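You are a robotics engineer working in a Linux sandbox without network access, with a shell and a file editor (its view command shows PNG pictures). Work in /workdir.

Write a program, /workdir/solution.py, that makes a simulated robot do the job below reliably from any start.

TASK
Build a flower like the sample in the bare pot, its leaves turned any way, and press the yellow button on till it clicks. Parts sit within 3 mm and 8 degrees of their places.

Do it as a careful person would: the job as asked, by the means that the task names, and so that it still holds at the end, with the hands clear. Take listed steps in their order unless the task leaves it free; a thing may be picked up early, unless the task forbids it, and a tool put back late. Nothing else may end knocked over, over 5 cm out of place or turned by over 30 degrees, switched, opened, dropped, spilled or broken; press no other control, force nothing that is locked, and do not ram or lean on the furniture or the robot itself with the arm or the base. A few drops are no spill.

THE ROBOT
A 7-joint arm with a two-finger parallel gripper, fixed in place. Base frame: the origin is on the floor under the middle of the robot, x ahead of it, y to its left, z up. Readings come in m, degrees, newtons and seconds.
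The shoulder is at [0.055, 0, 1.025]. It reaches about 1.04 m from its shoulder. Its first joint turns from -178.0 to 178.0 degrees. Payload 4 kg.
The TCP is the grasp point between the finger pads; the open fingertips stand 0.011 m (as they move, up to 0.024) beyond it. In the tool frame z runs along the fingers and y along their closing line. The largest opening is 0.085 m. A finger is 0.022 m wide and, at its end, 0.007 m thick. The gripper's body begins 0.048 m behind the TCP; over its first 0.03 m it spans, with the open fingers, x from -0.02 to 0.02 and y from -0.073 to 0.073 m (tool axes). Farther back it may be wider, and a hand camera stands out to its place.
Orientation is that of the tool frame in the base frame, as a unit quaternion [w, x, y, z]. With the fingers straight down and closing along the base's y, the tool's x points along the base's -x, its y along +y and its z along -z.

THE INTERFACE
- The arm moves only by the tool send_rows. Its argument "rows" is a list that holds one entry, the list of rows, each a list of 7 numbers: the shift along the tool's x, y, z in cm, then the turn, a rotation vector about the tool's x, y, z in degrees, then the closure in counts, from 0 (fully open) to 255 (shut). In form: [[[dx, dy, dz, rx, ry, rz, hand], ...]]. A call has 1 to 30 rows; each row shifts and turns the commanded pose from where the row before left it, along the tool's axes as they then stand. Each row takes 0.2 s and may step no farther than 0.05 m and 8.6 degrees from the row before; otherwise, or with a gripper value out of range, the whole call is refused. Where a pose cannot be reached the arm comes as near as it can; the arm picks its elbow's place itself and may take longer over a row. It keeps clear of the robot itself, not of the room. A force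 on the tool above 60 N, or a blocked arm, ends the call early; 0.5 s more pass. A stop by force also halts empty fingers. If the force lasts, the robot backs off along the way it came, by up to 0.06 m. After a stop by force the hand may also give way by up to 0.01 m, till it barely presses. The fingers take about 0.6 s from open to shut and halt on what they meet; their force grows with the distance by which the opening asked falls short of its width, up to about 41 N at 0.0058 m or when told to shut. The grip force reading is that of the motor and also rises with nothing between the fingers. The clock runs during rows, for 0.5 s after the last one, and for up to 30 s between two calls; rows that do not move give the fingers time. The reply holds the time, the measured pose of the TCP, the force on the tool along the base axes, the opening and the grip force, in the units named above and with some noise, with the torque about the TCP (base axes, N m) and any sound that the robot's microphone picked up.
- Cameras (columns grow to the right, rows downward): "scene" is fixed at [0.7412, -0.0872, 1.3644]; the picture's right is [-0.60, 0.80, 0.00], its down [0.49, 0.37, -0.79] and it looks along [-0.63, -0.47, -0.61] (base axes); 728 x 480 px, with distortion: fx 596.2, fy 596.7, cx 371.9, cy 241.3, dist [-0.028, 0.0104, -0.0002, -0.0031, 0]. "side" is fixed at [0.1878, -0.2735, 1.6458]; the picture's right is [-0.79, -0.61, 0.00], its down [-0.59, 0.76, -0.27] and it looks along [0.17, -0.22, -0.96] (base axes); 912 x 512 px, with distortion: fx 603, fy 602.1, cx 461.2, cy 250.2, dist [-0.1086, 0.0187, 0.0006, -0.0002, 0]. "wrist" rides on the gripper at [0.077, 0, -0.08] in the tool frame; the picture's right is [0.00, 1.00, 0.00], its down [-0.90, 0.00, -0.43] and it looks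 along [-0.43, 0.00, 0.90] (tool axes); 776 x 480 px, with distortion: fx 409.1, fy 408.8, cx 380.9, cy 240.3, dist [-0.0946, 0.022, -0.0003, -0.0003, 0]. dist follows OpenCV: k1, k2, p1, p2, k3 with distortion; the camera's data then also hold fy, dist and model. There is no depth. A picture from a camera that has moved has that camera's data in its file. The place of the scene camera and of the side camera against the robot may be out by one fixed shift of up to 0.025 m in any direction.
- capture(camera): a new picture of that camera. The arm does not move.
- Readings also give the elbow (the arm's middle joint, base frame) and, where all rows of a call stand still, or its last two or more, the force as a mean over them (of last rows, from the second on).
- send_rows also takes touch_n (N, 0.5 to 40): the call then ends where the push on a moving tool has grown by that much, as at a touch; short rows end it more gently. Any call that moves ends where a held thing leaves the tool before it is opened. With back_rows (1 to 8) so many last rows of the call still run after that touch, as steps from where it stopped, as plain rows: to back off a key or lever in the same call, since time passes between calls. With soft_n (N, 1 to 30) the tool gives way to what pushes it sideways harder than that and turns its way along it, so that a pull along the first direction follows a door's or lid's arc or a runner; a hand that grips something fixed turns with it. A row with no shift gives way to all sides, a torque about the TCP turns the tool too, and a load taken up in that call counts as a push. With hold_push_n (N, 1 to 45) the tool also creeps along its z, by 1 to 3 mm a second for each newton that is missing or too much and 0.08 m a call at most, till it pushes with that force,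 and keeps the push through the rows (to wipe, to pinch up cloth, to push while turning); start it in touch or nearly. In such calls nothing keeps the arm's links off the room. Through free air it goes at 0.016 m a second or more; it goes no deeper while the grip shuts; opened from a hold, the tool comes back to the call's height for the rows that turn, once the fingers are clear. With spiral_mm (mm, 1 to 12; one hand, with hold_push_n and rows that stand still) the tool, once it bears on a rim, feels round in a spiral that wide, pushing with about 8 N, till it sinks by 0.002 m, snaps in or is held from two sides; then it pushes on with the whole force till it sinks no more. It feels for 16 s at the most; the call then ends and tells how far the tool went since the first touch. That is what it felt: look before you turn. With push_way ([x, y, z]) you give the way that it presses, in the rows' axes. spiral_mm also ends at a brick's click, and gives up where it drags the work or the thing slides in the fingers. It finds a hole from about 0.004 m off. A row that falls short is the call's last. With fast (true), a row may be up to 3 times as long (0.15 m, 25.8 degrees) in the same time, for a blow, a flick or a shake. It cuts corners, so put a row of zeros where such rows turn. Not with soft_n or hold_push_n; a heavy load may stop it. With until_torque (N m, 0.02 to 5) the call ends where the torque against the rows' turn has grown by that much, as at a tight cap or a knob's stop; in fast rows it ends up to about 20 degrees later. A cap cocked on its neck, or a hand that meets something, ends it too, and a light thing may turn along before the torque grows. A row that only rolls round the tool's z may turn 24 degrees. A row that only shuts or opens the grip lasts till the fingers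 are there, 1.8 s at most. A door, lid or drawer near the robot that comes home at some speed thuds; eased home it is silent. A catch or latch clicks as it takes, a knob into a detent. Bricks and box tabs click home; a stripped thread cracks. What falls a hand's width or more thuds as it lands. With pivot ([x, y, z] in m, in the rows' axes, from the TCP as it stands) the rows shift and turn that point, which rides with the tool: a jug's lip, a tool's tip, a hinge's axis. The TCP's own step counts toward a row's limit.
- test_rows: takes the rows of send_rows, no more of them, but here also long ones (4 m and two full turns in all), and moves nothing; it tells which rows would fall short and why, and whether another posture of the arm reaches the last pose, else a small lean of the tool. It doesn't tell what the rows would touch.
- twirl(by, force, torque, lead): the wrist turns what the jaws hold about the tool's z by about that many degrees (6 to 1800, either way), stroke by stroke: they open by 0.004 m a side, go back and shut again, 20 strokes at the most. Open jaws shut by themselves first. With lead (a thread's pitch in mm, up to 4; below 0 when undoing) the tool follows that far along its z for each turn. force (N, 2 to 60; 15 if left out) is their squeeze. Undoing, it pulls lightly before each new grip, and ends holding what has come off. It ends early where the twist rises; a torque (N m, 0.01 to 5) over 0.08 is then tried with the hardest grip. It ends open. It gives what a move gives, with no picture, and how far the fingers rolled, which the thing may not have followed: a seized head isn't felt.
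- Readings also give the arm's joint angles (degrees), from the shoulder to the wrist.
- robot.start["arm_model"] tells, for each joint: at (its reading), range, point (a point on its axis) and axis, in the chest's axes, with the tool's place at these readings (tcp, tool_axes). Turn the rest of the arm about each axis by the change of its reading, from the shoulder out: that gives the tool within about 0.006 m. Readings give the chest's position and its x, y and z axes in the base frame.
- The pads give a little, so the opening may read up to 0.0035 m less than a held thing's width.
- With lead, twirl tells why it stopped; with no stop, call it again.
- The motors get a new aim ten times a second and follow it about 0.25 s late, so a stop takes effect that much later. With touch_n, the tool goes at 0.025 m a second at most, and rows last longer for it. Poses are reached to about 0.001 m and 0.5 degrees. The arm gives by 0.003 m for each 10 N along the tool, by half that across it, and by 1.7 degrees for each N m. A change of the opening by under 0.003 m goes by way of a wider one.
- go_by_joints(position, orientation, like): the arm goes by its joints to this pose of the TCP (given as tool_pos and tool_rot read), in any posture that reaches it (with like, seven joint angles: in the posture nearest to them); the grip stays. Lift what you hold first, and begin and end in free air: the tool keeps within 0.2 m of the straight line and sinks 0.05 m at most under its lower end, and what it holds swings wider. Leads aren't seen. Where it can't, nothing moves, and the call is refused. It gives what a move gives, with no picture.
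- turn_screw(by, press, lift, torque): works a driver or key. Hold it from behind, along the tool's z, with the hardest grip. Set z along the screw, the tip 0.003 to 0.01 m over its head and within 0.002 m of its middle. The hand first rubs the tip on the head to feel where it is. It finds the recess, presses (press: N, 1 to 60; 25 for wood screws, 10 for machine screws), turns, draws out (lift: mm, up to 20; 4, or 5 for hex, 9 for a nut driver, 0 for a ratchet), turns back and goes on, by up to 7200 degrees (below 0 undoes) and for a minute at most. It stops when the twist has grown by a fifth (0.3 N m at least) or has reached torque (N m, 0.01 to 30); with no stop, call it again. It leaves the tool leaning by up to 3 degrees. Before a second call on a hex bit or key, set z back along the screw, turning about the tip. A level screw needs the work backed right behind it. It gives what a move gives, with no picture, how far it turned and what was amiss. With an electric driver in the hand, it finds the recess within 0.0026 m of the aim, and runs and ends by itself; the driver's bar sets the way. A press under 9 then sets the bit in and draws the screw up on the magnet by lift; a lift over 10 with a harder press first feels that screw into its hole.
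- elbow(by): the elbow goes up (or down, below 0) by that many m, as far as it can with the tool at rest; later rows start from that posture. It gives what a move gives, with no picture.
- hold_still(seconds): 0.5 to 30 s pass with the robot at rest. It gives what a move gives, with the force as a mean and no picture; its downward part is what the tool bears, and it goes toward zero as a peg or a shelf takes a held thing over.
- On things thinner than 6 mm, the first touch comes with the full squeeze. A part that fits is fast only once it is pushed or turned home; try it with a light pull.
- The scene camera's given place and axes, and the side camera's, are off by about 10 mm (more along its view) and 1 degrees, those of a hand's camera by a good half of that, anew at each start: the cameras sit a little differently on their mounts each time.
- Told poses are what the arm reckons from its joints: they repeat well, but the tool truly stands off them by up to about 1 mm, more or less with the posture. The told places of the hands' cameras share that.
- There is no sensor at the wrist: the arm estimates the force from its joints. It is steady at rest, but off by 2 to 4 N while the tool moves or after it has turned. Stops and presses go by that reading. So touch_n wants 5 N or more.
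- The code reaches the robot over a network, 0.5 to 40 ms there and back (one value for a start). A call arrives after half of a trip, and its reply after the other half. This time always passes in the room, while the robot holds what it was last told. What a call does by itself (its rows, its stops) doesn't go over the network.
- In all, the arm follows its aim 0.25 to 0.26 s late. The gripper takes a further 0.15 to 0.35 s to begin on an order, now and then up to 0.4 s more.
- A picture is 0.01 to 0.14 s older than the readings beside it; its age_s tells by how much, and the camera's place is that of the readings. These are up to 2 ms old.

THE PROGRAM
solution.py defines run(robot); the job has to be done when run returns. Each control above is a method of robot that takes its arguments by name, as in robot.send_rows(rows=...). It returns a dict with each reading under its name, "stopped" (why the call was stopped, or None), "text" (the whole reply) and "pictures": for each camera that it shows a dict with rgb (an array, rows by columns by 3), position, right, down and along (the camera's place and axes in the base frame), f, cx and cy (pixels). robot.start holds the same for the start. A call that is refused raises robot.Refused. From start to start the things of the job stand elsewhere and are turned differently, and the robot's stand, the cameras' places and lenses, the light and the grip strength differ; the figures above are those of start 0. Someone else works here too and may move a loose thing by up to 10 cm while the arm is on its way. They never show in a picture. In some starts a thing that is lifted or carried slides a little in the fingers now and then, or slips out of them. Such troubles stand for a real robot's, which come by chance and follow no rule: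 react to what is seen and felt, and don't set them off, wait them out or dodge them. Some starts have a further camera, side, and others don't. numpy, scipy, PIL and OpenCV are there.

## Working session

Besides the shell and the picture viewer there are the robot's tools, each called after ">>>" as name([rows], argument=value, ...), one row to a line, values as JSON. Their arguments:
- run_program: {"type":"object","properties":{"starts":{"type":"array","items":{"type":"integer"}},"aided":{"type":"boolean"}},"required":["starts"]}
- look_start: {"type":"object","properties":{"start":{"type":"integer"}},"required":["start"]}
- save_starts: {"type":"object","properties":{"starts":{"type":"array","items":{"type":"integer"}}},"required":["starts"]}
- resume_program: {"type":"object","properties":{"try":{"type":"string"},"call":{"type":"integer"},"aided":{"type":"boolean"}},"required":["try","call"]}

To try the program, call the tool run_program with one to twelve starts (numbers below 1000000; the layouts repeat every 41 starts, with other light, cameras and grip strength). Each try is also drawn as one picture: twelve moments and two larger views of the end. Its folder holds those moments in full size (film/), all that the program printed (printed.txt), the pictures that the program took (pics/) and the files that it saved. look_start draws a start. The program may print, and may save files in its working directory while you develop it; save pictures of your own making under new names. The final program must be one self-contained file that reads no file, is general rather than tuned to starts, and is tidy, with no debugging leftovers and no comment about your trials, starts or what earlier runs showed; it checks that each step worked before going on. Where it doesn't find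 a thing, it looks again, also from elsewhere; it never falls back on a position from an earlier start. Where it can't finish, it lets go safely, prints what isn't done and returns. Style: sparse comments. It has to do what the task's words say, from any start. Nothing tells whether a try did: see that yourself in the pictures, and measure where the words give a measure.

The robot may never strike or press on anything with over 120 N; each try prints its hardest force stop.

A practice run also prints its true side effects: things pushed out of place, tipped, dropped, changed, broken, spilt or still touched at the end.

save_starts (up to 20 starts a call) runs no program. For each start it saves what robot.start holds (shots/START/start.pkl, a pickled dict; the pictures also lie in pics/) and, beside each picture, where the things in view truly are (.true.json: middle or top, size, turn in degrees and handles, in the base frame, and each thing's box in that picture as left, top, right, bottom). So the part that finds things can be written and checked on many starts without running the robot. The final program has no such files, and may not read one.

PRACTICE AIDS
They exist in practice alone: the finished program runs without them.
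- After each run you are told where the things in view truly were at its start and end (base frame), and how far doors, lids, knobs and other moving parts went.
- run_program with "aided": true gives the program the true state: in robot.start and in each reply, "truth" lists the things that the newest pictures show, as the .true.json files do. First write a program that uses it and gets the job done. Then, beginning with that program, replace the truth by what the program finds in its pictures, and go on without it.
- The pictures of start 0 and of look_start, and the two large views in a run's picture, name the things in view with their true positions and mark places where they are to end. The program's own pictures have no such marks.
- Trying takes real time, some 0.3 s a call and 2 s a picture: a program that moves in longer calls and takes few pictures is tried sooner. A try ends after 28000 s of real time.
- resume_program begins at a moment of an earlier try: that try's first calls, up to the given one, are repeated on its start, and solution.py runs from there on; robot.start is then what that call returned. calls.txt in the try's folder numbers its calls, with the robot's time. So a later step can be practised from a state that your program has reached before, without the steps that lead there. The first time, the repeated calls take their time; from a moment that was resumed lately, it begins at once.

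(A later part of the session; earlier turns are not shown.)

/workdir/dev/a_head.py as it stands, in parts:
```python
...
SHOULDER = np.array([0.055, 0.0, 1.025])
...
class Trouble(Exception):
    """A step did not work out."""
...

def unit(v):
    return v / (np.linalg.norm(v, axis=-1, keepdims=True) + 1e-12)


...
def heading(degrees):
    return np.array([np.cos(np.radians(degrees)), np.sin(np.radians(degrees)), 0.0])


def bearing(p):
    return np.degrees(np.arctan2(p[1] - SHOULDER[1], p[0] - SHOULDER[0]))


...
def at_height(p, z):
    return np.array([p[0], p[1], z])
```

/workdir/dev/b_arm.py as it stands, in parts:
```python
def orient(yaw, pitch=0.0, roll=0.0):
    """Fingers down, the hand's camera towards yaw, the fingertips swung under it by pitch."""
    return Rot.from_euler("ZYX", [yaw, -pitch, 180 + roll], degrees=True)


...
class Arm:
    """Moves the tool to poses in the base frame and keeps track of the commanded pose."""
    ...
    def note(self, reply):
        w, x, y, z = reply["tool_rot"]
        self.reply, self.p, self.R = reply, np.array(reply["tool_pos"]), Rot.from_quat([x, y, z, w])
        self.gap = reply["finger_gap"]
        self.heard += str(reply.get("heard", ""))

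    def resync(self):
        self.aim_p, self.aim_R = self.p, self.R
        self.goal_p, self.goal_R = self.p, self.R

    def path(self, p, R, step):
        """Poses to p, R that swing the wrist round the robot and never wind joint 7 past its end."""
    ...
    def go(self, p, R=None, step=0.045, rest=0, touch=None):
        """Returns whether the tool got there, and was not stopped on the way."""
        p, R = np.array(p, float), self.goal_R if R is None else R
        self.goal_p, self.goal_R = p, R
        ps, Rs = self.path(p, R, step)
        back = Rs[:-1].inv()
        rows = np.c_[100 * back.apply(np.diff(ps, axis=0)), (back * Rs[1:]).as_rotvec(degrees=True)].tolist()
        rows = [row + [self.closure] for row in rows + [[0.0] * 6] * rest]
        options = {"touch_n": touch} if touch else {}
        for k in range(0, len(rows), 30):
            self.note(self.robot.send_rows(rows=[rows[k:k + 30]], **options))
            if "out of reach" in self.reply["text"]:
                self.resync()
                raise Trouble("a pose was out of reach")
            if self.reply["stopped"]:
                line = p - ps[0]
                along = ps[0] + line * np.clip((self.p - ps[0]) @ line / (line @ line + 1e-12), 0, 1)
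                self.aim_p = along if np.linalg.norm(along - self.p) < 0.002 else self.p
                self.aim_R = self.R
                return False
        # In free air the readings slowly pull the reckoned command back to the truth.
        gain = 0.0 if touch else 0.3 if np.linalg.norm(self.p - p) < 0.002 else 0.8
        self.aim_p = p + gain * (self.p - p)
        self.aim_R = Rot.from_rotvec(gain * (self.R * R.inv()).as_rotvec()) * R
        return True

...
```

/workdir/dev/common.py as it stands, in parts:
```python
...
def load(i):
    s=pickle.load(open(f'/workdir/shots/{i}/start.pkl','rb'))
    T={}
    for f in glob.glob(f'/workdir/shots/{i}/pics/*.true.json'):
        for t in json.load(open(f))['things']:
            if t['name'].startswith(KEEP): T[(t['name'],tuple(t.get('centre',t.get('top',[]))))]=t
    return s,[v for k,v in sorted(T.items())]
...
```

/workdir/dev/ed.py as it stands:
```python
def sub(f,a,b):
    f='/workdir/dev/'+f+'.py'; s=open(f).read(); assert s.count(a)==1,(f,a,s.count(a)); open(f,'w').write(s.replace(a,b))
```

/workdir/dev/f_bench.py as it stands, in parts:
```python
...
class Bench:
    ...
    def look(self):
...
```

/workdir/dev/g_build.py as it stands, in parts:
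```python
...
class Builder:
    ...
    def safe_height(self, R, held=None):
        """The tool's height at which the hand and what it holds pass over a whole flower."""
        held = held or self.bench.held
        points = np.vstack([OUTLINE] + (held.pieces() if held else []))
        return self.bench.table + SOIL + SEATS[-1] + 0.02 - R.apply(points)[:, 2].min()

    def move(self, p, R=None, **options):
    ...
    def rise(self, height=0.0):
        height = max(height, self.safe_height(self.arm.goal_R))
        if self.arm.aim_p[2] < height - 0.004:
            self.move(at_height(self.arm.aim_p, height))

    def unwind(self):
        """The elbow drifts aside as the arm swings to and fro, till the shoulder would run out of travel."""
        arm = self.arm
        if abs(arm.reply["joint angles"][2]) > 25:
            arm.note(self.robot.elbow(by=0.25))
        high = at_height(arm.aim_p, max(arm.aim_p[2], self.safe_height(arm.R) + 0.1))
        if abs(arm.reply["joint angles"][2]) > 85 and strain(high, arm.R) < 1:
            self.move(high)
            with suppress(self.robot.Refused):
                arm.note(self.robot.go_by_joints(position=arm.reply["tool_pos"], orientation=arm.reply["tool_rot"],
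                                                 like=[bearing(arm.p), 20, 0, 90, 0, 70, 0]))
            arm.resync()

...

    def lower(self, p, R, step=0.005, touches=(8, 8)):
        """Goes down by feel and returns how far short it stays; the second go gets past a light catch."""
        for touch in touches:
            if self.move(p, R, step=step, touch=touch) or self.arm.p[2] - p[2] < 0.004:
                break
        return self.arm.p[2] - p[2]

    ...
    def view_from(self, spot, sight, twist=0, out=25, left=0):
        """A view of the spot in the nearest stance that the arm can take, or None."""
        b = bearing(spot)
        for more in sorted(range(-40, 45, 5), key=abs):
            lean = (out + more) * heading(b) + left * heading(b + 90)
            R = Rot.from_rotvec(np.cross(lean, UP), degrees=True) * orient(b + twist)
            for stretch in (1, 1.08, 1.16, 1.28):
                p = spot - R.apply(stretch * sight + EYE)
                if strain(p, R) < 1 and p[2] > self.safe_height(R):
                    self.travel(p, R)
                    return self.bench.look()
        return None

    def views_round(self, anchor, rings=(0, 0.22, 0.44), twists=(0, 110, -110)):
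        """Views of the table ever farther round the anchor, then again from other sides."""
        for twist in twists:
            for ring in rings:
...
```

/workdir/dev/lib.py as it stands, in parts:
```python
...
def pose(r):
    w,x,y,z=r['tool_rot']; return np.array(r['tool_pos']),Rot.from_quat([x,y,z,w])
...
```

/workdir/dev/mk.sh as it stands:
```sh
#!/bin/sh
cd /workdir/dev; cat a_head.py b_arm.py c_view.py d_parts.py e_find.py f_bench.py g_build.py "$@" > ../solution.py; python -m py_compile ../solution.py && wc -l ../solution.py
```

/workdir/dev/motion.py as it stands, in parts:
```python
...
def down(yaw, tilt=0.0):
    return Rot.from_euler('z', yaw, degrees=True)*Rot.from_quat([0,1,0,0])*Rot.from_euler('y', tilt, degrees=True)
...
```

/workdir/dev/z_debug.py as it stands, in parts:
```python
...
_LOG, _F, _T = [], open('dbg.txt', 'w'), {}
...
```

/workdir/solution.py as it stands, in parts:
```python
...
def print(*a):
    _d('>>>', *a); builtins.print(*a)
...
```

```bash
cd /workdir; cp dev/final_034.py solution.py; cat runs/035_start165/dbg.txt | cut -c1-900; python - <<'E'
import pickle,glob,numpy as np
S=pickle.load(open('/workdir/shots/1/start.pkl','rb'))
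for j in S['arm_model']['joints'] if isinstance(S['arm_model'],dict) and 'joints' in S['arm_model'] else [S['arm_model']]: print(j)
for k in range(0,41):
    S=pickle.load(open(f'/workdir/shots/{k}/start.pkl','rb')); print(k,[round(x) for x in S['joint angles']],end='; ')
E
```

```text
   note None [0.4583, -0.037, 1.0889] [180.  -0.  -0.] [122.3, -42.8, 78.6, 86.4, 42.7, 100.3, 141.6] [0.219, -0.2318, 1.3381] 
   [1] elbow [126.2, -19.5, 115.9, 86.3, 17.5, 85.1, 169.5]
   note 1 [0.4583, -0.0369, 1.0891] [180.  -0.  -0.] [126.2, -19.5, 115.9, 86.3, 17.5, 85.1, 169.5] [0.151, -0.0999, 1.423] time_s: 2.1
tool_pos: [0.4583, -0.0369, 1.0891]
tool_rot: [0.001, 0.001, 1.0, 0.0]
wrist_force: [-2.2, -1.4, -0.2]
moment: [0.27, -0.43, -0.06]
finger_gap: 0.085
finger_force: 0.1
joint angles: [126.2, -19.5, 115.9, 86.3, 17.5, 85.1, 169.5]
elbow: [0.151, -0.0999, 1.423]
out of reach, approached as far as the arm can: row 1
chest position: [-0.0002, 0.0, 1.0247]
chest axes: [[1.0, 0.0, 0.0], [0.0, 1.0, 0.0], [0.0, 0.0, 1.0]]
   [2] elbow [132.8, -16.0, 128.0, 86.2, 12.6, 83.8, 174.9]
   note 2 [0.4583, -0.0369, 1.0891] [180.  -0.  -0.] [132.8, -16.0, 128.0, 86.2, 12.6, 83.8, 174.9] [0.1472, -0.0711, 1.4308] time_s: 3.6
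tool_pos: [0.4583, -0.0369, 1.0891]
tool_rot: [0.001, 0.001, 1.0, 0.0]
wrist_force: [-0.1, -0.5, -1.9]
moment: [0.07, -0.11, -0.03]
finger_gap: 0.085
finger_force: 0.0
joint angles: [132.8, -16.0, 128.0, 86.2, 12.6, 83.8, 174.9]
elbow: [0.1472, -0.0711, 1.4308]
out of reach, approached as far as the arm can: row 1
chest position: [-0.0002, 0.0, 1.0247]
chest axes: [[1.0, 0.0, 0.0], [0.0, 1.0, 0.0], [0.0, 0.0, 1.0]]
   go [0.506 0.386 1.05 ] (array([41., 25.,  0.]), np.float64(0.0)) {'rest': 1}
   note 3 [0.5058, 0.3848, 1.0495] [41. 25.  0.] [175.3, -46.5, 92.3, 86.0, 63.3, 72.0, -42.8] [0.3609, -0.013, 1.319] 
   [5] elbow [175.3, -46.5, 92.3, 86.0, 63.2, 72.0, -42.7]
   note 5 [0.5058, 0.3847, 1.0496] [41. 25.  0.] [175.3, -46.5, 92.3, 86.0, 63.2, 72.0, -42.7] [0.3609, -0.013, 1.319] time_s: 9.9
tool_pos: [0.5058, 0.3847, 1.0496]
tool_rot: [-0.076, 0.915, 0.339, 0.204]
wrist_force: [0.3, 2.6, -1.2]
moment: [-0.84, -0.71, -0.08]
finger_gap: 0.085
finger_force: 0.1
joint angles: [175.3, -46.5, 92.3, 86.0, 63.2, 72.0, -42.7]
elbow: [0.3609, -0.013, 1.319]
out of reach, approached as far as the arm can: row 1
chest position: [-0.0002, 0.0, 1.0247]
chest axes: [[1.0, 0.0, 0.0], [0.0, 1.0, 0.0], [0.0, 0.0, 1.0]]
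   go [0.506 0.386 1.071] None {}
   note 6 [0.5058, 0.3847, 1.0495] [41. 25.  0.] [175.3, -46.5, 92.3, 86.0, 63.2, 72.0, -42.7] [0.3609, -0.013, 1.319] time_s: 10.6
tool_pos: [0.5058, 0.3847, 1.0495]
tool_rot: [-0.076, 0.915, 0.339, 0.204]
wrist_force: [0.3, 2.0, -1.4]
moment: [-0.77, -0.72, -0.03]
finger_gap: 0.085
finger_force: 0.1
joint angles: [175.3, -46.5, 92.3, 86.0, 63.2, 72.0, -42.7]
elbow: [0.3609, -0.013, 1.319]
out of reach, approached as far as the arm can: row 1 (row 1: joint 1 at its end (1 is at the shoulder); short by 0.022 m and 0.0 degrees)
joints allow a turn about the tool's z of: [130.0, -220.0]
chest position: [-0.0002, 0.0, 1.0247]
chest axes: [[1.0, 0.0, 0.0], [0.0, 1.0, 0.0], [0.0, 0.0, 1.0]]
   note 7 [0.5058, 0.3847, 1.0495] [41. 25.  0.] [175.3, -46.5, 92.3, 86.0, 63.2, 72.0, -42.7] [0.3609, -0.013, 1.319] 
   go [0.506 0.385 1.062] None {'step': 0.01}
   note 8 [0.5058, 0.3842, 1.0618] [41. 25.  0.] [175.4, -45.2, 92.6, 84.4, 61.5, 72.6, -41.2] [0.354, -0.0119, 1.326] 
>>> Stopped: a pose was out of reach. Not put on: stem, bead, leaves, bead, leaves, petals, button.
cpu 1 calls 8
{'at': [79.51, 20.39, 0.71, 77.79, -0.26, 81.75, 101.18], 'range': [[-175.0, 175.0], [-126.0, 126.0], [-175.0, 175.0], [2.0, 145.0], [-175.0, 175.0], [-117.0, 117.0], [-175.0, 175.0]], 'point': [[0.06, 0.0, -0.1284], [0.0653, -0.001, 0.0], [0.0849, 0.0699, 0.1972], [0.092, 0.1432, 0.3944], [0.1258, 0.3469, 0.3647], [0.1459, 0.4498, 0.3497], [0.1458, 0.45, 0.1822]], 'axis': [[0.0, 0.0, 1.0], [-0.9833, 0.182, 0.0], [-0.0634, -0.3426, -0.9373], [-0.9811, 0.1934, -0.0043], [-0.1921, -0.971, 0.1422], [-0.981, 0.1941, 0.0002], [-0.0001, -0.0013, 1.0]], 'slides': [False, False, False, False, False, False, False], 'tcp': [0.1458, 0.4502, 0.0402], 'tool_axes': [[-1.0, 0.0002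, -0.0001], [0.0002, 1.0, 0.0013], [0.0001, 0.0013, -1.0]]}
0 [-90, 8, 0, 86, 0, 86, -90]; 1 [80, 20, 1, 78, 0, 82, 101]; 2 [22, 24, 50, 85, -19, 79, -151]; 3 [17, 26, 35, 80, -14, 79, -162]; 4 [-118, 14, 1, 93, 0, 73, -61]; 5 [18, 19, 39, 89, -12, 76, -158]; 6 [-1, 14, 27, 90, -6, 77, -151]; 7 [-47, 42, -95, 87, 42, 95, 136]; 8 [-32, 24, -67, 85, 22, 85, 146]; 9 [-41, 16, 4, 80, -1, 83, -135]; 10 [-87, 20, 0, 81, 0, 80, -93]; 11 [-26, 26, 18, 70, -8, 85, -137]; 12 [2, 15, -29, 82, 7, 85, 149]; 13 [-60, 4, 0, 88, 0, 89, -120]; 14 [-6, 29, -42, 78, 19, 80, 144]; 15 [-2, 18, 34, 80, -10, 85, -145]; 16 [-30, 28, -69, 80, 26, 90, 144]; 17 [-92, 20, 0, 86, 0, 73, -88]; 18 [-6, 14, 36, 82, -8, 86, -139]; 19 [-86, 8, 0, 90, 0, 82, -94]; 20 [-48, 15, 3, 85, -1, 80, -129]; 21 [-7, 23, -46, 81, 16, 83, 141]; 22 [48, 18, 1, 87, 0, 75, 132]; 23 [34, 14, -10, 93, 2, 73, 136]; 24 [-92, 8, 0, 86, 0, 86, -88]; 25 [-18, 13, 23, 82, -5, 86, -139]; 26 [-2, 13, 25, 90, -6, 78, -152]; 27 [15, 31, -26, 69, 13, 83, 141]; 28 [-4, 23, 38, 81, -14, 81, -138]; 29 [18, 26, -23, 66, 10, 89, 142]; 30 [122, -44, 81, 92, 43, 95, 140]; 31 [48, 11, 1, 81, 0, 88, 133]; 32 [-2, 14, 38, 87, -9, 82, -140]; 33 [-36, 14, 23, 78, -5, 89, -122]; 34 [-29, 24, -66, 87, 22, 83, 143]; 35 [-69, 18, 1, 85, 0, 77, -110]; 36 [49, 18, 1, 84, 0, 78, 132]; 37 [25, 26, -16, 69, 7, 86, 140]; 38 [-98, 10, 2, 92, 0, 77, -79]; 39 [36, 12, -3, 78, 1, 91, 140]; 40 [124, -40, 84, 80, 40, 101, 148]; 
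```

```bash
cd /workdir; python - <<'E'
exec(open('/workdir/dev/ed.py').read())
sub('a_head','''def unit(v):''','''class OutOfReach(Trouble):
    """The arm fell short of a pose."""


def unit(v):''')
sub('b_arm','raise Trouble("a pose was out of reach")','raise OutOfReach("a pose was out of reach")')
s=open('/workdir/dev/g_build.py').read()
a=s.index("    def unwind(");b=s.index("    def lower(")
s=s[:a]+'''    def change_posture(self):
        """Goes by the joints, high above the table, to the posture with the elbow up and in front."""
        arm, ahead = self.arm, bearing(self.arm.p)
        R = orient(ahead, 10)
        p = at_height(SHOULDER + 0.48 * heading(ahead), self.safe_height(R) + 0.12)
        with suppress(OutOfReach):
            self.rise()
            self.move(p, R)
        if arm.p[2] > self.safe_height(arm.R) + 0.05:
            with suppress(self.robot.Refused):
                arm.note(self.robot.go_by_joints(position=p.tolist(), orientation=np.roll(R.as_quat(), 1).tolist(),
                                                 like=[float(ahead), 20, 0, 90, 0, 70, 0]))
        arm.resync()

    def unwind(self):
        """The elbow drifts aside as the arm swings to and fro, till the shoulder would run out of travel."""
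        arm = self.arm
        if abs(arm.reply["joint angles"][2]) > 25:
            arm.note(self.robot.elbow(by=0.25))
        if abs(arm.reply["joint angles"][2]) > 85:
            self.change_posture()

    def travel(self, p, R, again=True):
        """Up, across above everything, and down."""
        try:
            height = max(self.safe_height(R), self.safe_height(self.arm.goal_R))
            self.rise(height)
            self.unwind()
            if p[2] < height - 0.004:
                self.move(at_height(p, height), R)
            self.move(p, R, rest=1)
        except OutOfReach:
            if not again:
                raise
            self.change_posture()
            self.travel(p, R, again=False)

'''+s[b:]
open('/workdir/dev/g_build.py','w').write(s)
sub('g_build','''                    self.travel(p, R)
                    return self.bench.look()
        return None
''','''                    try:
                        self.travel(p, R)
                    except OutOfReach:
                        return None
                    return self.bench.look()
        return None
''')
E
cat > dev/z_short.py <<'E'


_cp = Builder.change_posture
def _c(s):
    a = s.arm.reply['joint angles']; _cp(s); print('posture', _T.get('n'), [round(x) for x in a], '->', [round(x) for x in s.arm.reply['joint angles']])
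Builder.change_posture = _c
_note, _J = Arm.note, []
def _n(s, r):
    _note(s, r); _J.append(r['joint angles'])
    if '(row' in r.get('text', ''): print('short', _T.get('n'), r['text'][r['text'].index('(row'):][:90])
Arm.note = _n
def _end(s):
    J = np.abs(np.array(_J[8:])).max(0).round(); raise Trouble(f'cut; max joints {J}')
Builder.make_room = _end
E
dev/mk.sh z_debug.py z_short.py
```

```text
1551 ../solution.py
```

>>> save_starts(starts=[300,301,302,303,304,305,306,307,308,309,310,311,312,313,314,315,316,317,318,319])

```text
shots/300: start.pkl, pics/000_scene.true.json, pics/000_wrist.true.json, pics/000_side.true.json
shots/301: start.pkl, pics/000_scene.true.json, pics/000_wrist.true.json, pics/000_side.true.json
shots/302: start.pkl, pics/000_scene.true.json, pics/000_wrist.true.json, pics/000_side.true.json
shots/303: start.pkl, pics/000_scene.true.json, pics/000_wrist.true.json, pics/000_side.true.json
shots/304: start.pkl, pics/000_scene.true.json, pics/000_wrist.true.json, pics/000_side.true.json
shots/305: start.pkl, pics/000_scene.true.json, pics/000_wrist.true.json, pics/000_side.true.json
shots/306: start.pkl, pics/000_scene.true.json, pics/000_wrist.true.json, pics/000_side.true.json
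shots/307: start.pkl, pics/000_scene.true.json, pics/000_wrist.true.json, pics/000_side.true.json
shots/308: start.pkl, pics/000_scene.true.json, pics/000_wrist.true.json, pics/000_side.true.json
shots/309: start.pkl, pics/000_scene.true.json, pics/000_wrist.true.json, pics/000_side.true.json
shots/310: start.pkl, pics/000_scene.true.json, pics/000_wrist.true.json, pics/000_side.true.json
shots/311: start.pkl, pics/000_scene.true.json, pics/000_wrist.true.json, pics/000_side.true.json
shots/312: start.pkl, pics/000_scene.true.json, pics/000_wrist.true.json, pics/000_side.true.json
shots/313: start.pkl, pics/000_scene.true.json, pics/000_wrist.true.json, pics/000_side.true.json
shots/314: start.pkl, pics/000_scene.true.json, pics/000_wrist.true.json, pics/000_side.true.json
shots/315: start.pkl, pics/000_scene.true.json, pics/000_wrist.true.json, pics/000_side.true.json
shots/316: start.pkl, pics/000_scene.true.json, pics/000_wrist.true.json, pics/000_side.true.json
shots/317: start.pkl, pics/000_scene.true.json, pics/000_wrist.true.json, pics/000_side.true.json
shots/318: start.pkl, pics/000_scene.true.json, pics/000_wrist.true.json, pics/000_side.true.json
shots/319: start.pkl, pics/000_scene.true.json, pics/000_wrist.true.json, pics/000_side.true.json
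```

>>> save_starts(starts=[320,321,322,323,324,325,326,327,328,329,330,331,332,333,334,335,336,337,338,339])

```text
shots/320: start.pkl, pics/000_scene.true.json, pics/000_wrist.true.json, pics/000_side.true.json
shots/321: start.pkl, pics/000_scene.true.json, pics/000_wrist.true.json, pics/000_side.true.json
shots/322: start.pkl, pics/000_scene.true.json, pics/000_wrist.true.json, pics/000_side.true.json
shots/323: start.pkl, pics/000_scene.true.json, pics/000_wrist.true.json, pics/000_side.true.json
shots/324: start.pkl, pics/000_scene.true.json, pics/000_wrist.true.json, pics/000_side.true.json
shots/325: start.pkl, pics/000_scene.true.json, pics/000_wrist.true.json, pics/000_side.true.json
shots/326: start.pkl, pics/000_scene.true.json, pics/000_wrist.true.json, pics/000_side.true.json
shots/327: start.pkl, pics/000_scene.true.json, pics/000_wrist.true.json, pics/000_side.true.json
shots/328: start.pkl, pics/000_scene.true.json, pics/000_wrist.true.json, pics/000_side.true.json
shots/329: start.pkl, pics/000_scene.true.json, pics/000_wrist.true.json, pics/000_side.true.json
shots/330: start.pkl, pics/000_scene.true.json, pics/000_wrist.true.json, pics/000_side.true.json
shots/331: start.pkl, pics/000_scene.true.json, pics/000_wrist.true.json, pics/000_side.true.json
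shots/332: start.pkl, pics/000_scene.true.json, pics/000_wrist.true.json, pics/000_side.true.json
shots/333: start.pkl, pics/000_scene.true.json, pics/000_wrist.true.json, pics/000_side.true.json
shots/334: start.pkl, pics/000_scene.true.json, pics/000_wrist.true.json, pics/000_side.true.json
shots/335: start.pkl, pics/000_scene.true.json, pics/000_wrist.true.json, pics/000_side.true.json
shots/336: start.pkl, pics/000_scene.true.json, pics/000_wrist.true.json, pics/000_side.true.json
shots/337: start.pkl, pics/000_scene.true.json, pics/000_wrist.true.json, pics/000_side.true.json
shots/338: start.pkl, pics/000_scene.true.json, pics/000_wrist.true.json, pics/000_side.true.json
shots/339: start.pkl, pics/000_scene.true.json, pics/000_wrist.true.json, pics/000_side.true.json
```

```bash
cd /workdir; ls dev; cat dev/mk.sh; wc -l dev/*.py; cat dev/a_head.py dev/b_arm.py
```

```text
a_head.py
b_arm.py
c_view.py
common.py
d_parts.py
e_find.py
ed.py
exp2.py
exp3.py
f_bench.py
false.pkl
final_028.py
final_034.py
g_build.py
g_build_028.txt
held.pkl
lay.py
lib.py
m1.py
m2.py
mk.sh
mkheld.py
mont.py
motion.py
mounts.pkl
old_fit_pot.txt
samples.pkl
show.py
t_cal.py
t_col.py
t_design.py
t_end.py
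t_fail.py
t_false.py
t_false2.py
t_false3.py
t_feat.py
t_find.py
t_held.py
t_held2.py
t_held3.py
t_hold.py
t_lay.py
t_m.py
t_m2.py
t_m3.py
t_ov.py
t_pad.py
t_res.py
t_room.py
t_shape.py
t_shapefit.py
t_spots.py
t_sq.py
t_stock.py
t_tip.py
t_wide.py
t_wood.py
x_fingers.py
z_back.py
z_debug.py
z_drop.py
z_lean.py
z_lie.py
z_potmove.py
z_probe.py
z_short.py
#!/bin/sh
cd /workdir/dev; cat a_head.py b_arm.py c_view.py d_parts.py e_find.py f_bench.py g_build.py "$@" > ../solution.py; python -m py_compile ../solution.py && wc -l ../solution.py
    54 dev/a_head.py
   120 dev/b_arm.py
   116 dev/c_view.py
    14 dev/common.py
   149 dev/d_parts.py
   276 dev/e_find.py
     2 dev/ed.py
    46 dev/exp2.py
   120 dev/exp3.py
   172 dev/f_bench.py
  1400 dev/final_028.py
  1449 dev/final_034.py
   584 dev/g_build.py
    15 dev/lay.py
    40 dev/lib.py
    13 dev/m1.py
    17 dev/m2.py
    15 dev/mkheld.py
     8 dev/mont.py
    57 dev/motion.py
    12 dev/show.py
    36 dev/t_cal.py
    29 dev/t_col.py
    33 dev/t_design.py
    13 dev/t_end.py
    15 dev/t_fail.py
    30 dev/t_false.py
    18 dev/t_false2.py
    12 dev/t_false3.py
    28 dev/t_feat.py
    18 dev/t_find.py
    21 dev/t_held.py
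    15 dev/t_held2.py
     9 dev/t_held3.py
    23 dev/t_hold.py
    20 dev/t_lay.py
     9 dev/t_m.py
    13 dev/t_m2.py
    30 dev/t_m3.py
    10 dev/t_ov.py
    36 dev/t_pad.py
    24 dev/t_res.py
    31 dev/t_room.py
    40 dev/t_shape.py
    37 dev/t_shapefit.py
    13 dev/t_spots.py
    22 dev/t_sq.py
    21 dev/t_stock.py
    18 dev/t_tip.py
    21 dev/t_wide.py
    19 dev/t_wood.py
    25 dev/x_fingers.py
    15 dev/z_back.py
    66 dev/z_debug.py
    23 dev/z_drop.py
     8 dev/z_lean.py
    31 dev/z_lie.py
    13 dev/z_potmove.py
    15 dev/z_probe.py
    14 dev/z_short.py
  5553 total
"""Builds the toy flower: stem into the pot, bead, leaves, bead, leaves, petals, button."""
from contextlib import suppress
from dataclasses import dataclass, replace
from itertools import combinations, islice

import cv2
import numpy as np
from scipy.optimize import least_squares
from scipy.spatial.transform import Rotation as Rot

LEVEL, UP = np.eye(3)[:2], np.eye(3)[2]

# The arm and the hand (m).
SHOULDER = np.array([0.055, 0.0, 1.025])
UPPER_ARM, FOREARM, WRIST_TO_TCP = 0.4208, 0.3144, 0.3095
TIP, HALF_PAD, FULL_GAP = 0.024, 0.011, 0.0853
EYE = np.array([0.077, 0.0, -0.08])


class Trouble(Exception):
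    """A step did not work out."""


class Lost(Trouble):
    """A thing was searched for in vain."""


class OutOfReach(Trouble):
    """The arm fell short of a pose."""


def unit(v):
    return v / (np.linalg.norm(v, axis=-1, keepdims=True) + 1e-12)


def wrap(degrees):
    return (degrees + 180) % 360 - 180


def heading(degrees):
    return np.array([np.cos(np.radians(degrees)), np.sin(np.radians(degrees)), 0.0])


def bearing(p):
    return np.degrees(np.arctan2(p[1] - SHOULDER[1], p[0] - SHOULDER[0]))


def apart(a, b):
    return float(np.hypot(a[0] - b[0], a[1] - b[1]))


def at_height(p, z):
    return np.array([p[0], p[1], z])


def orient(yaw, pitch=0.0, roll=0.0):
    """Fingers down, the hand's camera towards yaw, the fingertips swung under it by pitch."""
    return Rot.from_euler("ZYX", [yaw, -pitch, 180 + roll], degrees=True)


def angles(R):
    yaw, pitch, roll = R.as_euler("ZYX", degrees=True)
    return np.array([yaw, -pitch, wrap(roll - 180)])


def strain(p, R):
    """Below 1 where the arm reaches the pose with its elbow up; the less, the easier."""
    w = p - R.apply([0, 0, WRIST_TO_TCP]) - SHOULDER
    d = np.linalg.norm(w)
    slope = np.arcsin(w[2] / d) - np.arccos(np.clip((d * d + FOREARM**2 - UPPER_ARM**2) / (2 * d * FOREARM), -1, 1))
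    forearm = R.inv().apply(np.cos(slope) * unit(w * [1, 1, 0]) + np.sin(slope) * UP)
    bend = np.degrees(np.arccos(forearm[2]))
    twist = max(abs(np.degrees(np.arctan2(forearm[1], forearm[0]))), abs(wrap(angles(R)[0] - bearing(w + SHOULDER))))
    return max((d - 0.62) / 0.1, (0.36 - d) / 0.1, (bend - 82) / 30, (34 - bend) / 22, twist / 150)


def hand_outline(gap):
    """Points on the underside of the fingers, the knuckles, the body and the cameras."""
    g = gap / 2
    slabs = [(-0.011, 0.011, g + 0.008, TIP), (-0.011, 0.011, g + 0.016, 0.017), (-0.014, 0.014, g + 0.018, 0.0),
             (-0.02, 0.02, g + 0.04, -0.018), (-0.02, 0.02, max(0.073, g + 0.04), -0.045),
             (-0.058, 0.105, 0.023, -0.087), (-0.058, 0.105, 0.04, -0.12), (-0.042, 0.082, 0.047, -0.145),
             (-0.042, 0.082, 0.047, -0.175)] + [(-0.047, 0.047, 0.047, z) for z in (-0.21, -0.25, -0.29, -0.33)]
    return np.array([(x, y, z) for x0, x1, w, z in slabs
                     for x in np.linspace(x0, x1, int((x1 - x0) / 0.008) + 2)
                     for y in np.linspace(-w, w, int(w / 0.004) + 2)])


def clearance(points, columns):
    """The least distance from the points to upright columns (x, y, radius, top)."""
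    if not len(columns):
        return 1.0
    x, y, radius, top = np.array(columns).T[:, :, None]
    return float(np.maximum(np.hypot(points[:, 0] - x, points[:, 1] - y) - radius, points[:, 2] - top).min())


class Arm:
    """Moves the tool to poses in the base frame and keeps track of the commanded pose."""

    def __init__(self, robot):
        self.robot, self.closure, self.heard = robot, 0, ""
        self.note(robot.start)
        self.resync()

    def note(self, reply):
        w, x, y, z = reply["tool_rot"]
        self.reply, self.p, self.R = reply, np.array(reply["tool_pos"]), Rot.from_quat([x, y, z, w])
        self.gap = reply["finger_gap"]
        self.heard += str(reply.get("heard", ""))

    def resync(self):
        self.aim_p, self.aim_R = self.p, self.R
        self.goal_p, self.goal_R = self.p, self.R

    def path(self, p, R, step):
        """Poses to p, R that swing the wrist round the robot and never wind joint 7 past its end."""
        def state(q, Q, twist):
            w = q - Q.apply([0, 0, WRIST_TO_TCP])
            yaw, pitch, roll = angles(Q)
            return np.array([apart(w, SHOULDER), bearing(w), q[2], twist + wrap(yaw - bearing(w) - twist), pitch, roll])

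        a = state(self.aim_p, self.aim_R, np.clip(self.reply["joint angles"][6], -60, 60))
        b = state(p, R, 0.0)
        b[1] = a[1] + wrap(b[1] - a[1])
        n = 1
        while True:
            s = a + np.linspace(0, 1, n + 1)[:, None] * (b - a)
            Rs = Rot.from_euler("ZYX", np.c_[s[:, 1] + s[:, 3], -s[:, 4], 180 + s[:, 5]], degrees=True)
            swing = np.radians(s[:, 1])
            ps = np.c_[SHOULDER[0] + s[:, 0] * np.cos(swing), SHOULDER[1] + s[:, 0] * np.sin(swing), s[:, 2]]
            ps[:, :2] += Rs.apply([0, 0, WRIST_TO_TCP])[:, :2]
            excess = max(np.linalg.norm(np.diff(ps, axis=0), axis=1).max() / step,
                         np.degrees((Rs[:-1].inv() * Rs[1:]).magnitude()).max() / 8.2)
            if excess <= 1:
                return ps, Rs
            n = max(n + 1, int(n * excess))

    def go(self, p, R=None, step=0.045, rest=0, touch=None):
        """Returns whether the tool got there, and was not stopped on the way."""
        p, R = np.array(p, float), self.goal_R if R is None else R
        self.goal_p, self.goal_R = p, R
        ps, Rs = self.path(p, R, step)
        back = Rs[:-1].inv()
        rows = np.c_[100 * back.apply(np.diff(ps, axis=0)), (back * Rs[1:]).as_rotvec(degrees=True)].tolist()
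        rows = [row + [self.closure] for row in rows + [[0.0] * 6] * rest]
        options = {"touch_n": touch} if touch else {}
        for k in range(0, len(rows), 30):
            self.note(self.robot.send_rows(rows=[rows[k:k + 30]], **options))
            if "out of reach" in self.reply["text"]:
                self.resync()
                raise OutOfReach("a pose was out of reach")
            if self.reply["stopped"]:
                line = p - ps[0]
                along = ps[0] + line * np.clip((self.p - ps[0]) @ line / (line @ line + 1e-12), 0, 1)
                self.aim_p = along if np.linalg.norm(along - self.p) < 0.002 else self.p
                self.aim_R = self.R
                return False
        # In free air the readings slowly pull the reckoned command back to the truth.
        gain = 0.0 if touch else 0.3 if np.linalg.norm(self.p - p) < 0.002 else 0.8
        self.aim_p = p + gain * (self.p - p)
        self.aim_R = Rot.from_rotvec(gain * (self.R * R.inv()).as_rotvec()) * R
        return True

    def set_gap(self, gap):
        """Takes effect with the next move."""
        self.closure = int(round(np.clip(255 * (1 - gap / FULL_GAP), 0, 255)))

    def grip(self, gap):
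        self.set_gap(gap)
        self.note(self.robot.send_rows(rows=[[[0.0] * 6 + [self.closure]]]))

    def close_on(self, part):
        self.grip(0)
        return abs(self.gap - 2 * part.shape.radius) < 0.003
```

```bash
cd /workdir; python3 - <<'E'
import pickle,glob,os
for s in range(300,340):
    p=f'shots/{s}/start.pkl'
    if not os.path.exists(p): continue
    d=pickle.load(open(p,'rb'))
    print(s, s%41, d.get('joint angles'), d.get('tool_pos'), list(d['pictures']))
E
```

```text
300 13 [-83.3, 17.5, 20.5, 76.3, -6.0, 87.2, -76.8] [0.0041, -0.4358, 1.1001] ['scene', 'wrist', 'side']
301 14 [5.9, 28.4, 41.8, 78.1, -18.7, 80.5, -144.5] [0.5193, -0.1605, 1.0297] ['scene', 'wrist', 'side']
302 15 [-103.6, 10.0, 2.0, 82.4, -0.3, 87.6, -74.5] [-0.0405, -0.374, 1.1165] ['scene', 'wrist', 'side']
303 16 [-3.9, 15.8, -38.5, 77.2, 9.8, 90.4, 146.6] [0.4285, 0.1646, 1.1238] ['scene', 'wrist', 'side']
304 17 [12.0, 27.7, 39.5, 78.7, -17.6, 79.6, -152.6] [0.5348, -0.1014, 1.0281] ['scene', 'wrist', 'side']
305 18 [20.6, 26.5, -20.1, 67.9, 8.9, 86.9, 140.8] [0.4757, 0.264, 1.0775] ['scene', 'wrist', 'side']
306 19 [-53.0, 15.3, 2.5, 82.5, -0.7, 82.3, -124.5] [0.3041, -0.3451, 1.0789] ['scene', 'wrist', 'side']
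307 20 [-42.8, 14.5, 2.9, 86.0, -0.8, 79.6, -134.3] [0.3543, -0.292, 1.0658] ['scene', 'wrist', 'side']
308 21 [37.2, 26.2, -4.2, 71.7, 1.9, 82.2, 138.8] [0.4406, 0.3181, 1.0509] ['scene', 'wrist', 'side']
309 22 [-41.9, 35.6, -88.9, 81.8, 35.7, 96.0, 137.5] [0.4572, 0.0467, 1.0977] ['scene', 'wrist', 'side']
310 23 [39.0, 26.3, -2.2, 72.7, 1.0, 81.1, 138.9] [0.4374, 0.3227, 1.0441] ['scene', 'wrist', 'side']
311 24 [-94.3, 21.9, 0.4, 83.2, -0.1, 75.0, -85.3] [0.0244, -0.4588, 1.024] ['scene', 'wrist', 'side']
312 25 [-32.7, 23.5, -66.7, 82.1, 21.7, 88.2, 147.1] [0.4533, 0.0796, 1.0963] ['scene', 'wrist', 'side']
313 26 [124.5, -31.9, 81.9, 93.1, 31.6, 91.6, 136.7] [0.4175, 0.0464, 1.0882] ['scene', 'wrist', 'side']
314 27 [-5.7, 27.0, 34.6, 74.8, -15.0, 82.8, -140.8] [0.4979, -0.218, 1.0475] ['scene', 'wrist', 'side']
315 28 [-2.1, 18.1, -37.3, 91.5, 11.3, 74.3, 143.1] [0.425, 0.1756, 1.0321] ['scene', 'wrist', 'side']
316 29 [46.5, 13.8, 0.4, 78.1, -0.1, 88.0, 133.9] [0.3459, 0.3003, 1.1134] ['scene', 'wrist', 'side']
317 30 [5.4, 18.8, -30.5, 80.2, 9.5, 83.4, 144.5] [0.4436, 0.1937, 1.0798] ['scene', 'wrist', 'side']
318 31 [-9.0, 16.1, -40.9, 78.0, 10.4, 89.7, 149.1] [0.4369, 0.1427, 1.1207] ['scene', 'wrist', 'side']
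319 32 [-27.9, 26.6, 19.4, 74.1, -8.6, 80.7, -133.3] [0.4429, -0.3153, 1.0393] ['scene', 'wrist', 'side']
320 33 [-54.2, 16.0, 1.8, 86.7, -0.5, 77.2, -124.0] [0.3007, -0.3481, 1.0503] ['scene', 'wrist', 'side']
321 34 [24.2, 24.9, -15.8, 78.6, 6.7, 77.4, 139.9] [0.4529, 0.2702, 1.0301] ['scene', 'wrist', 'side']
322 35 [-83.7, 19.9, 0.7, 83.2, -0.2, 76.9, -95.7] [0.107, -0.4472, 1.0393] ['scene', 'wrist', 'side']
323 36 [128.0, -45.7, 85.3, 92.8, 45.6, 91.2, 136.6] [0.4777, -0.0079, 1.0259] ['scene', 'wrist', 'side']
324 37 [73.3, 5.8, -0.8, 89.8, 0.1, 84.3, 105.8] [0.1569, 0.3422, 1.1032] ['scene', 'wrist', 'side']
325 38 [-0.7, 12.1, 23.3, 79.3, -4.7, 89.6, -156.3] [0.4413, -0.1272, 1.1231] ['scene', 'wrist', 'side']
326 39 [-43.2, 38.7, -91.9, 84.6, 39.0, 95.3, 135.2] [0.4585, 0.0387, 1.081] ['scene', 'wrist', 'side']
327 40 [-46.5, 9.4, 0.2, 84.5, 0.0, 86.1, -133.5] [0.3233, -0.2778, 1.1085] ['scene', 'wrist', 'side']
328 0 [-100.7, 10.4, 1.7, 91.7, -0.3, 77.9, -77.6] [-0.019, -0.3756, 1.0629] ['scene', 'wrist', 'side']
329 1 [60.9, 3.9, 0.0, 87.6, 0.0, 88.5, 119.2] [0.2257, 0.3002, 1.1268] ['scene', 'wrist', 'side']
330 2 [-1.5, 12.4, 24.3, 82.8, -5.1, 85.9, -154.4] [0.4386, -0.1377, 1.1025] ['scene', 'wrist', 'side']
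331 3 [51.7, 12.5, -0.9, 82.6, 0.3, 84.9, 127.4] [0.3062, 0.321, 1.0988] ['scene', 'wrist', 'side']
332 4 [-57.7, 16.2, 21.3, 78.1, -5.9, 86.7, -101.3] [0.1879, -0.4105, 1.1004] ['scene', 'wrist', 'side']
333 5 [-93.4, 21.5, 0.4, 81.9, -0.1, 76.6, -86.1] [0.0317, -0.459, 1.0343] ['scene', 'wrist', 'side']
334 6 [-96.0, 9.1, 0.9, 87.8, -0.2, 83.1, -83.0] [0.017, -0.3765, 1.0927] ['scene', 'wrist', 'side']
335 7 [-17.8, 12.5, 26.4, 77.7, -5.5, 91.1, -136.4] [0.3799, -0.246, 1.1309] ['scene', 'wrist', 'side']
336 8 [0.4, 14.9, -30.7, 80.9, 7.5, 86.3, 149.2] [0.4308, 0.1602, 1.1032] ['scene', 'wrist', 'side']
337 9 [-47.0, 44.8, -96.4, 89.2, 44.7, 95.0, 132.9] [0.4599, 0.0102, 1.051] ['scene', 'wrist', 'side']
338 10 [-51.1, 16.9, 23.3, 78.7, -6.6, 85.7, -106.1] [0.2267, -0.4003, 1.0931] ['scene', 'wrist', 'side']
339 11 [-0.3, 12.3, 18.0, 86.3, -3.8, 82.0, -161.5] [0.4492, -0.0983, 1.0815] ['scene', 'wrist', 'side']
```

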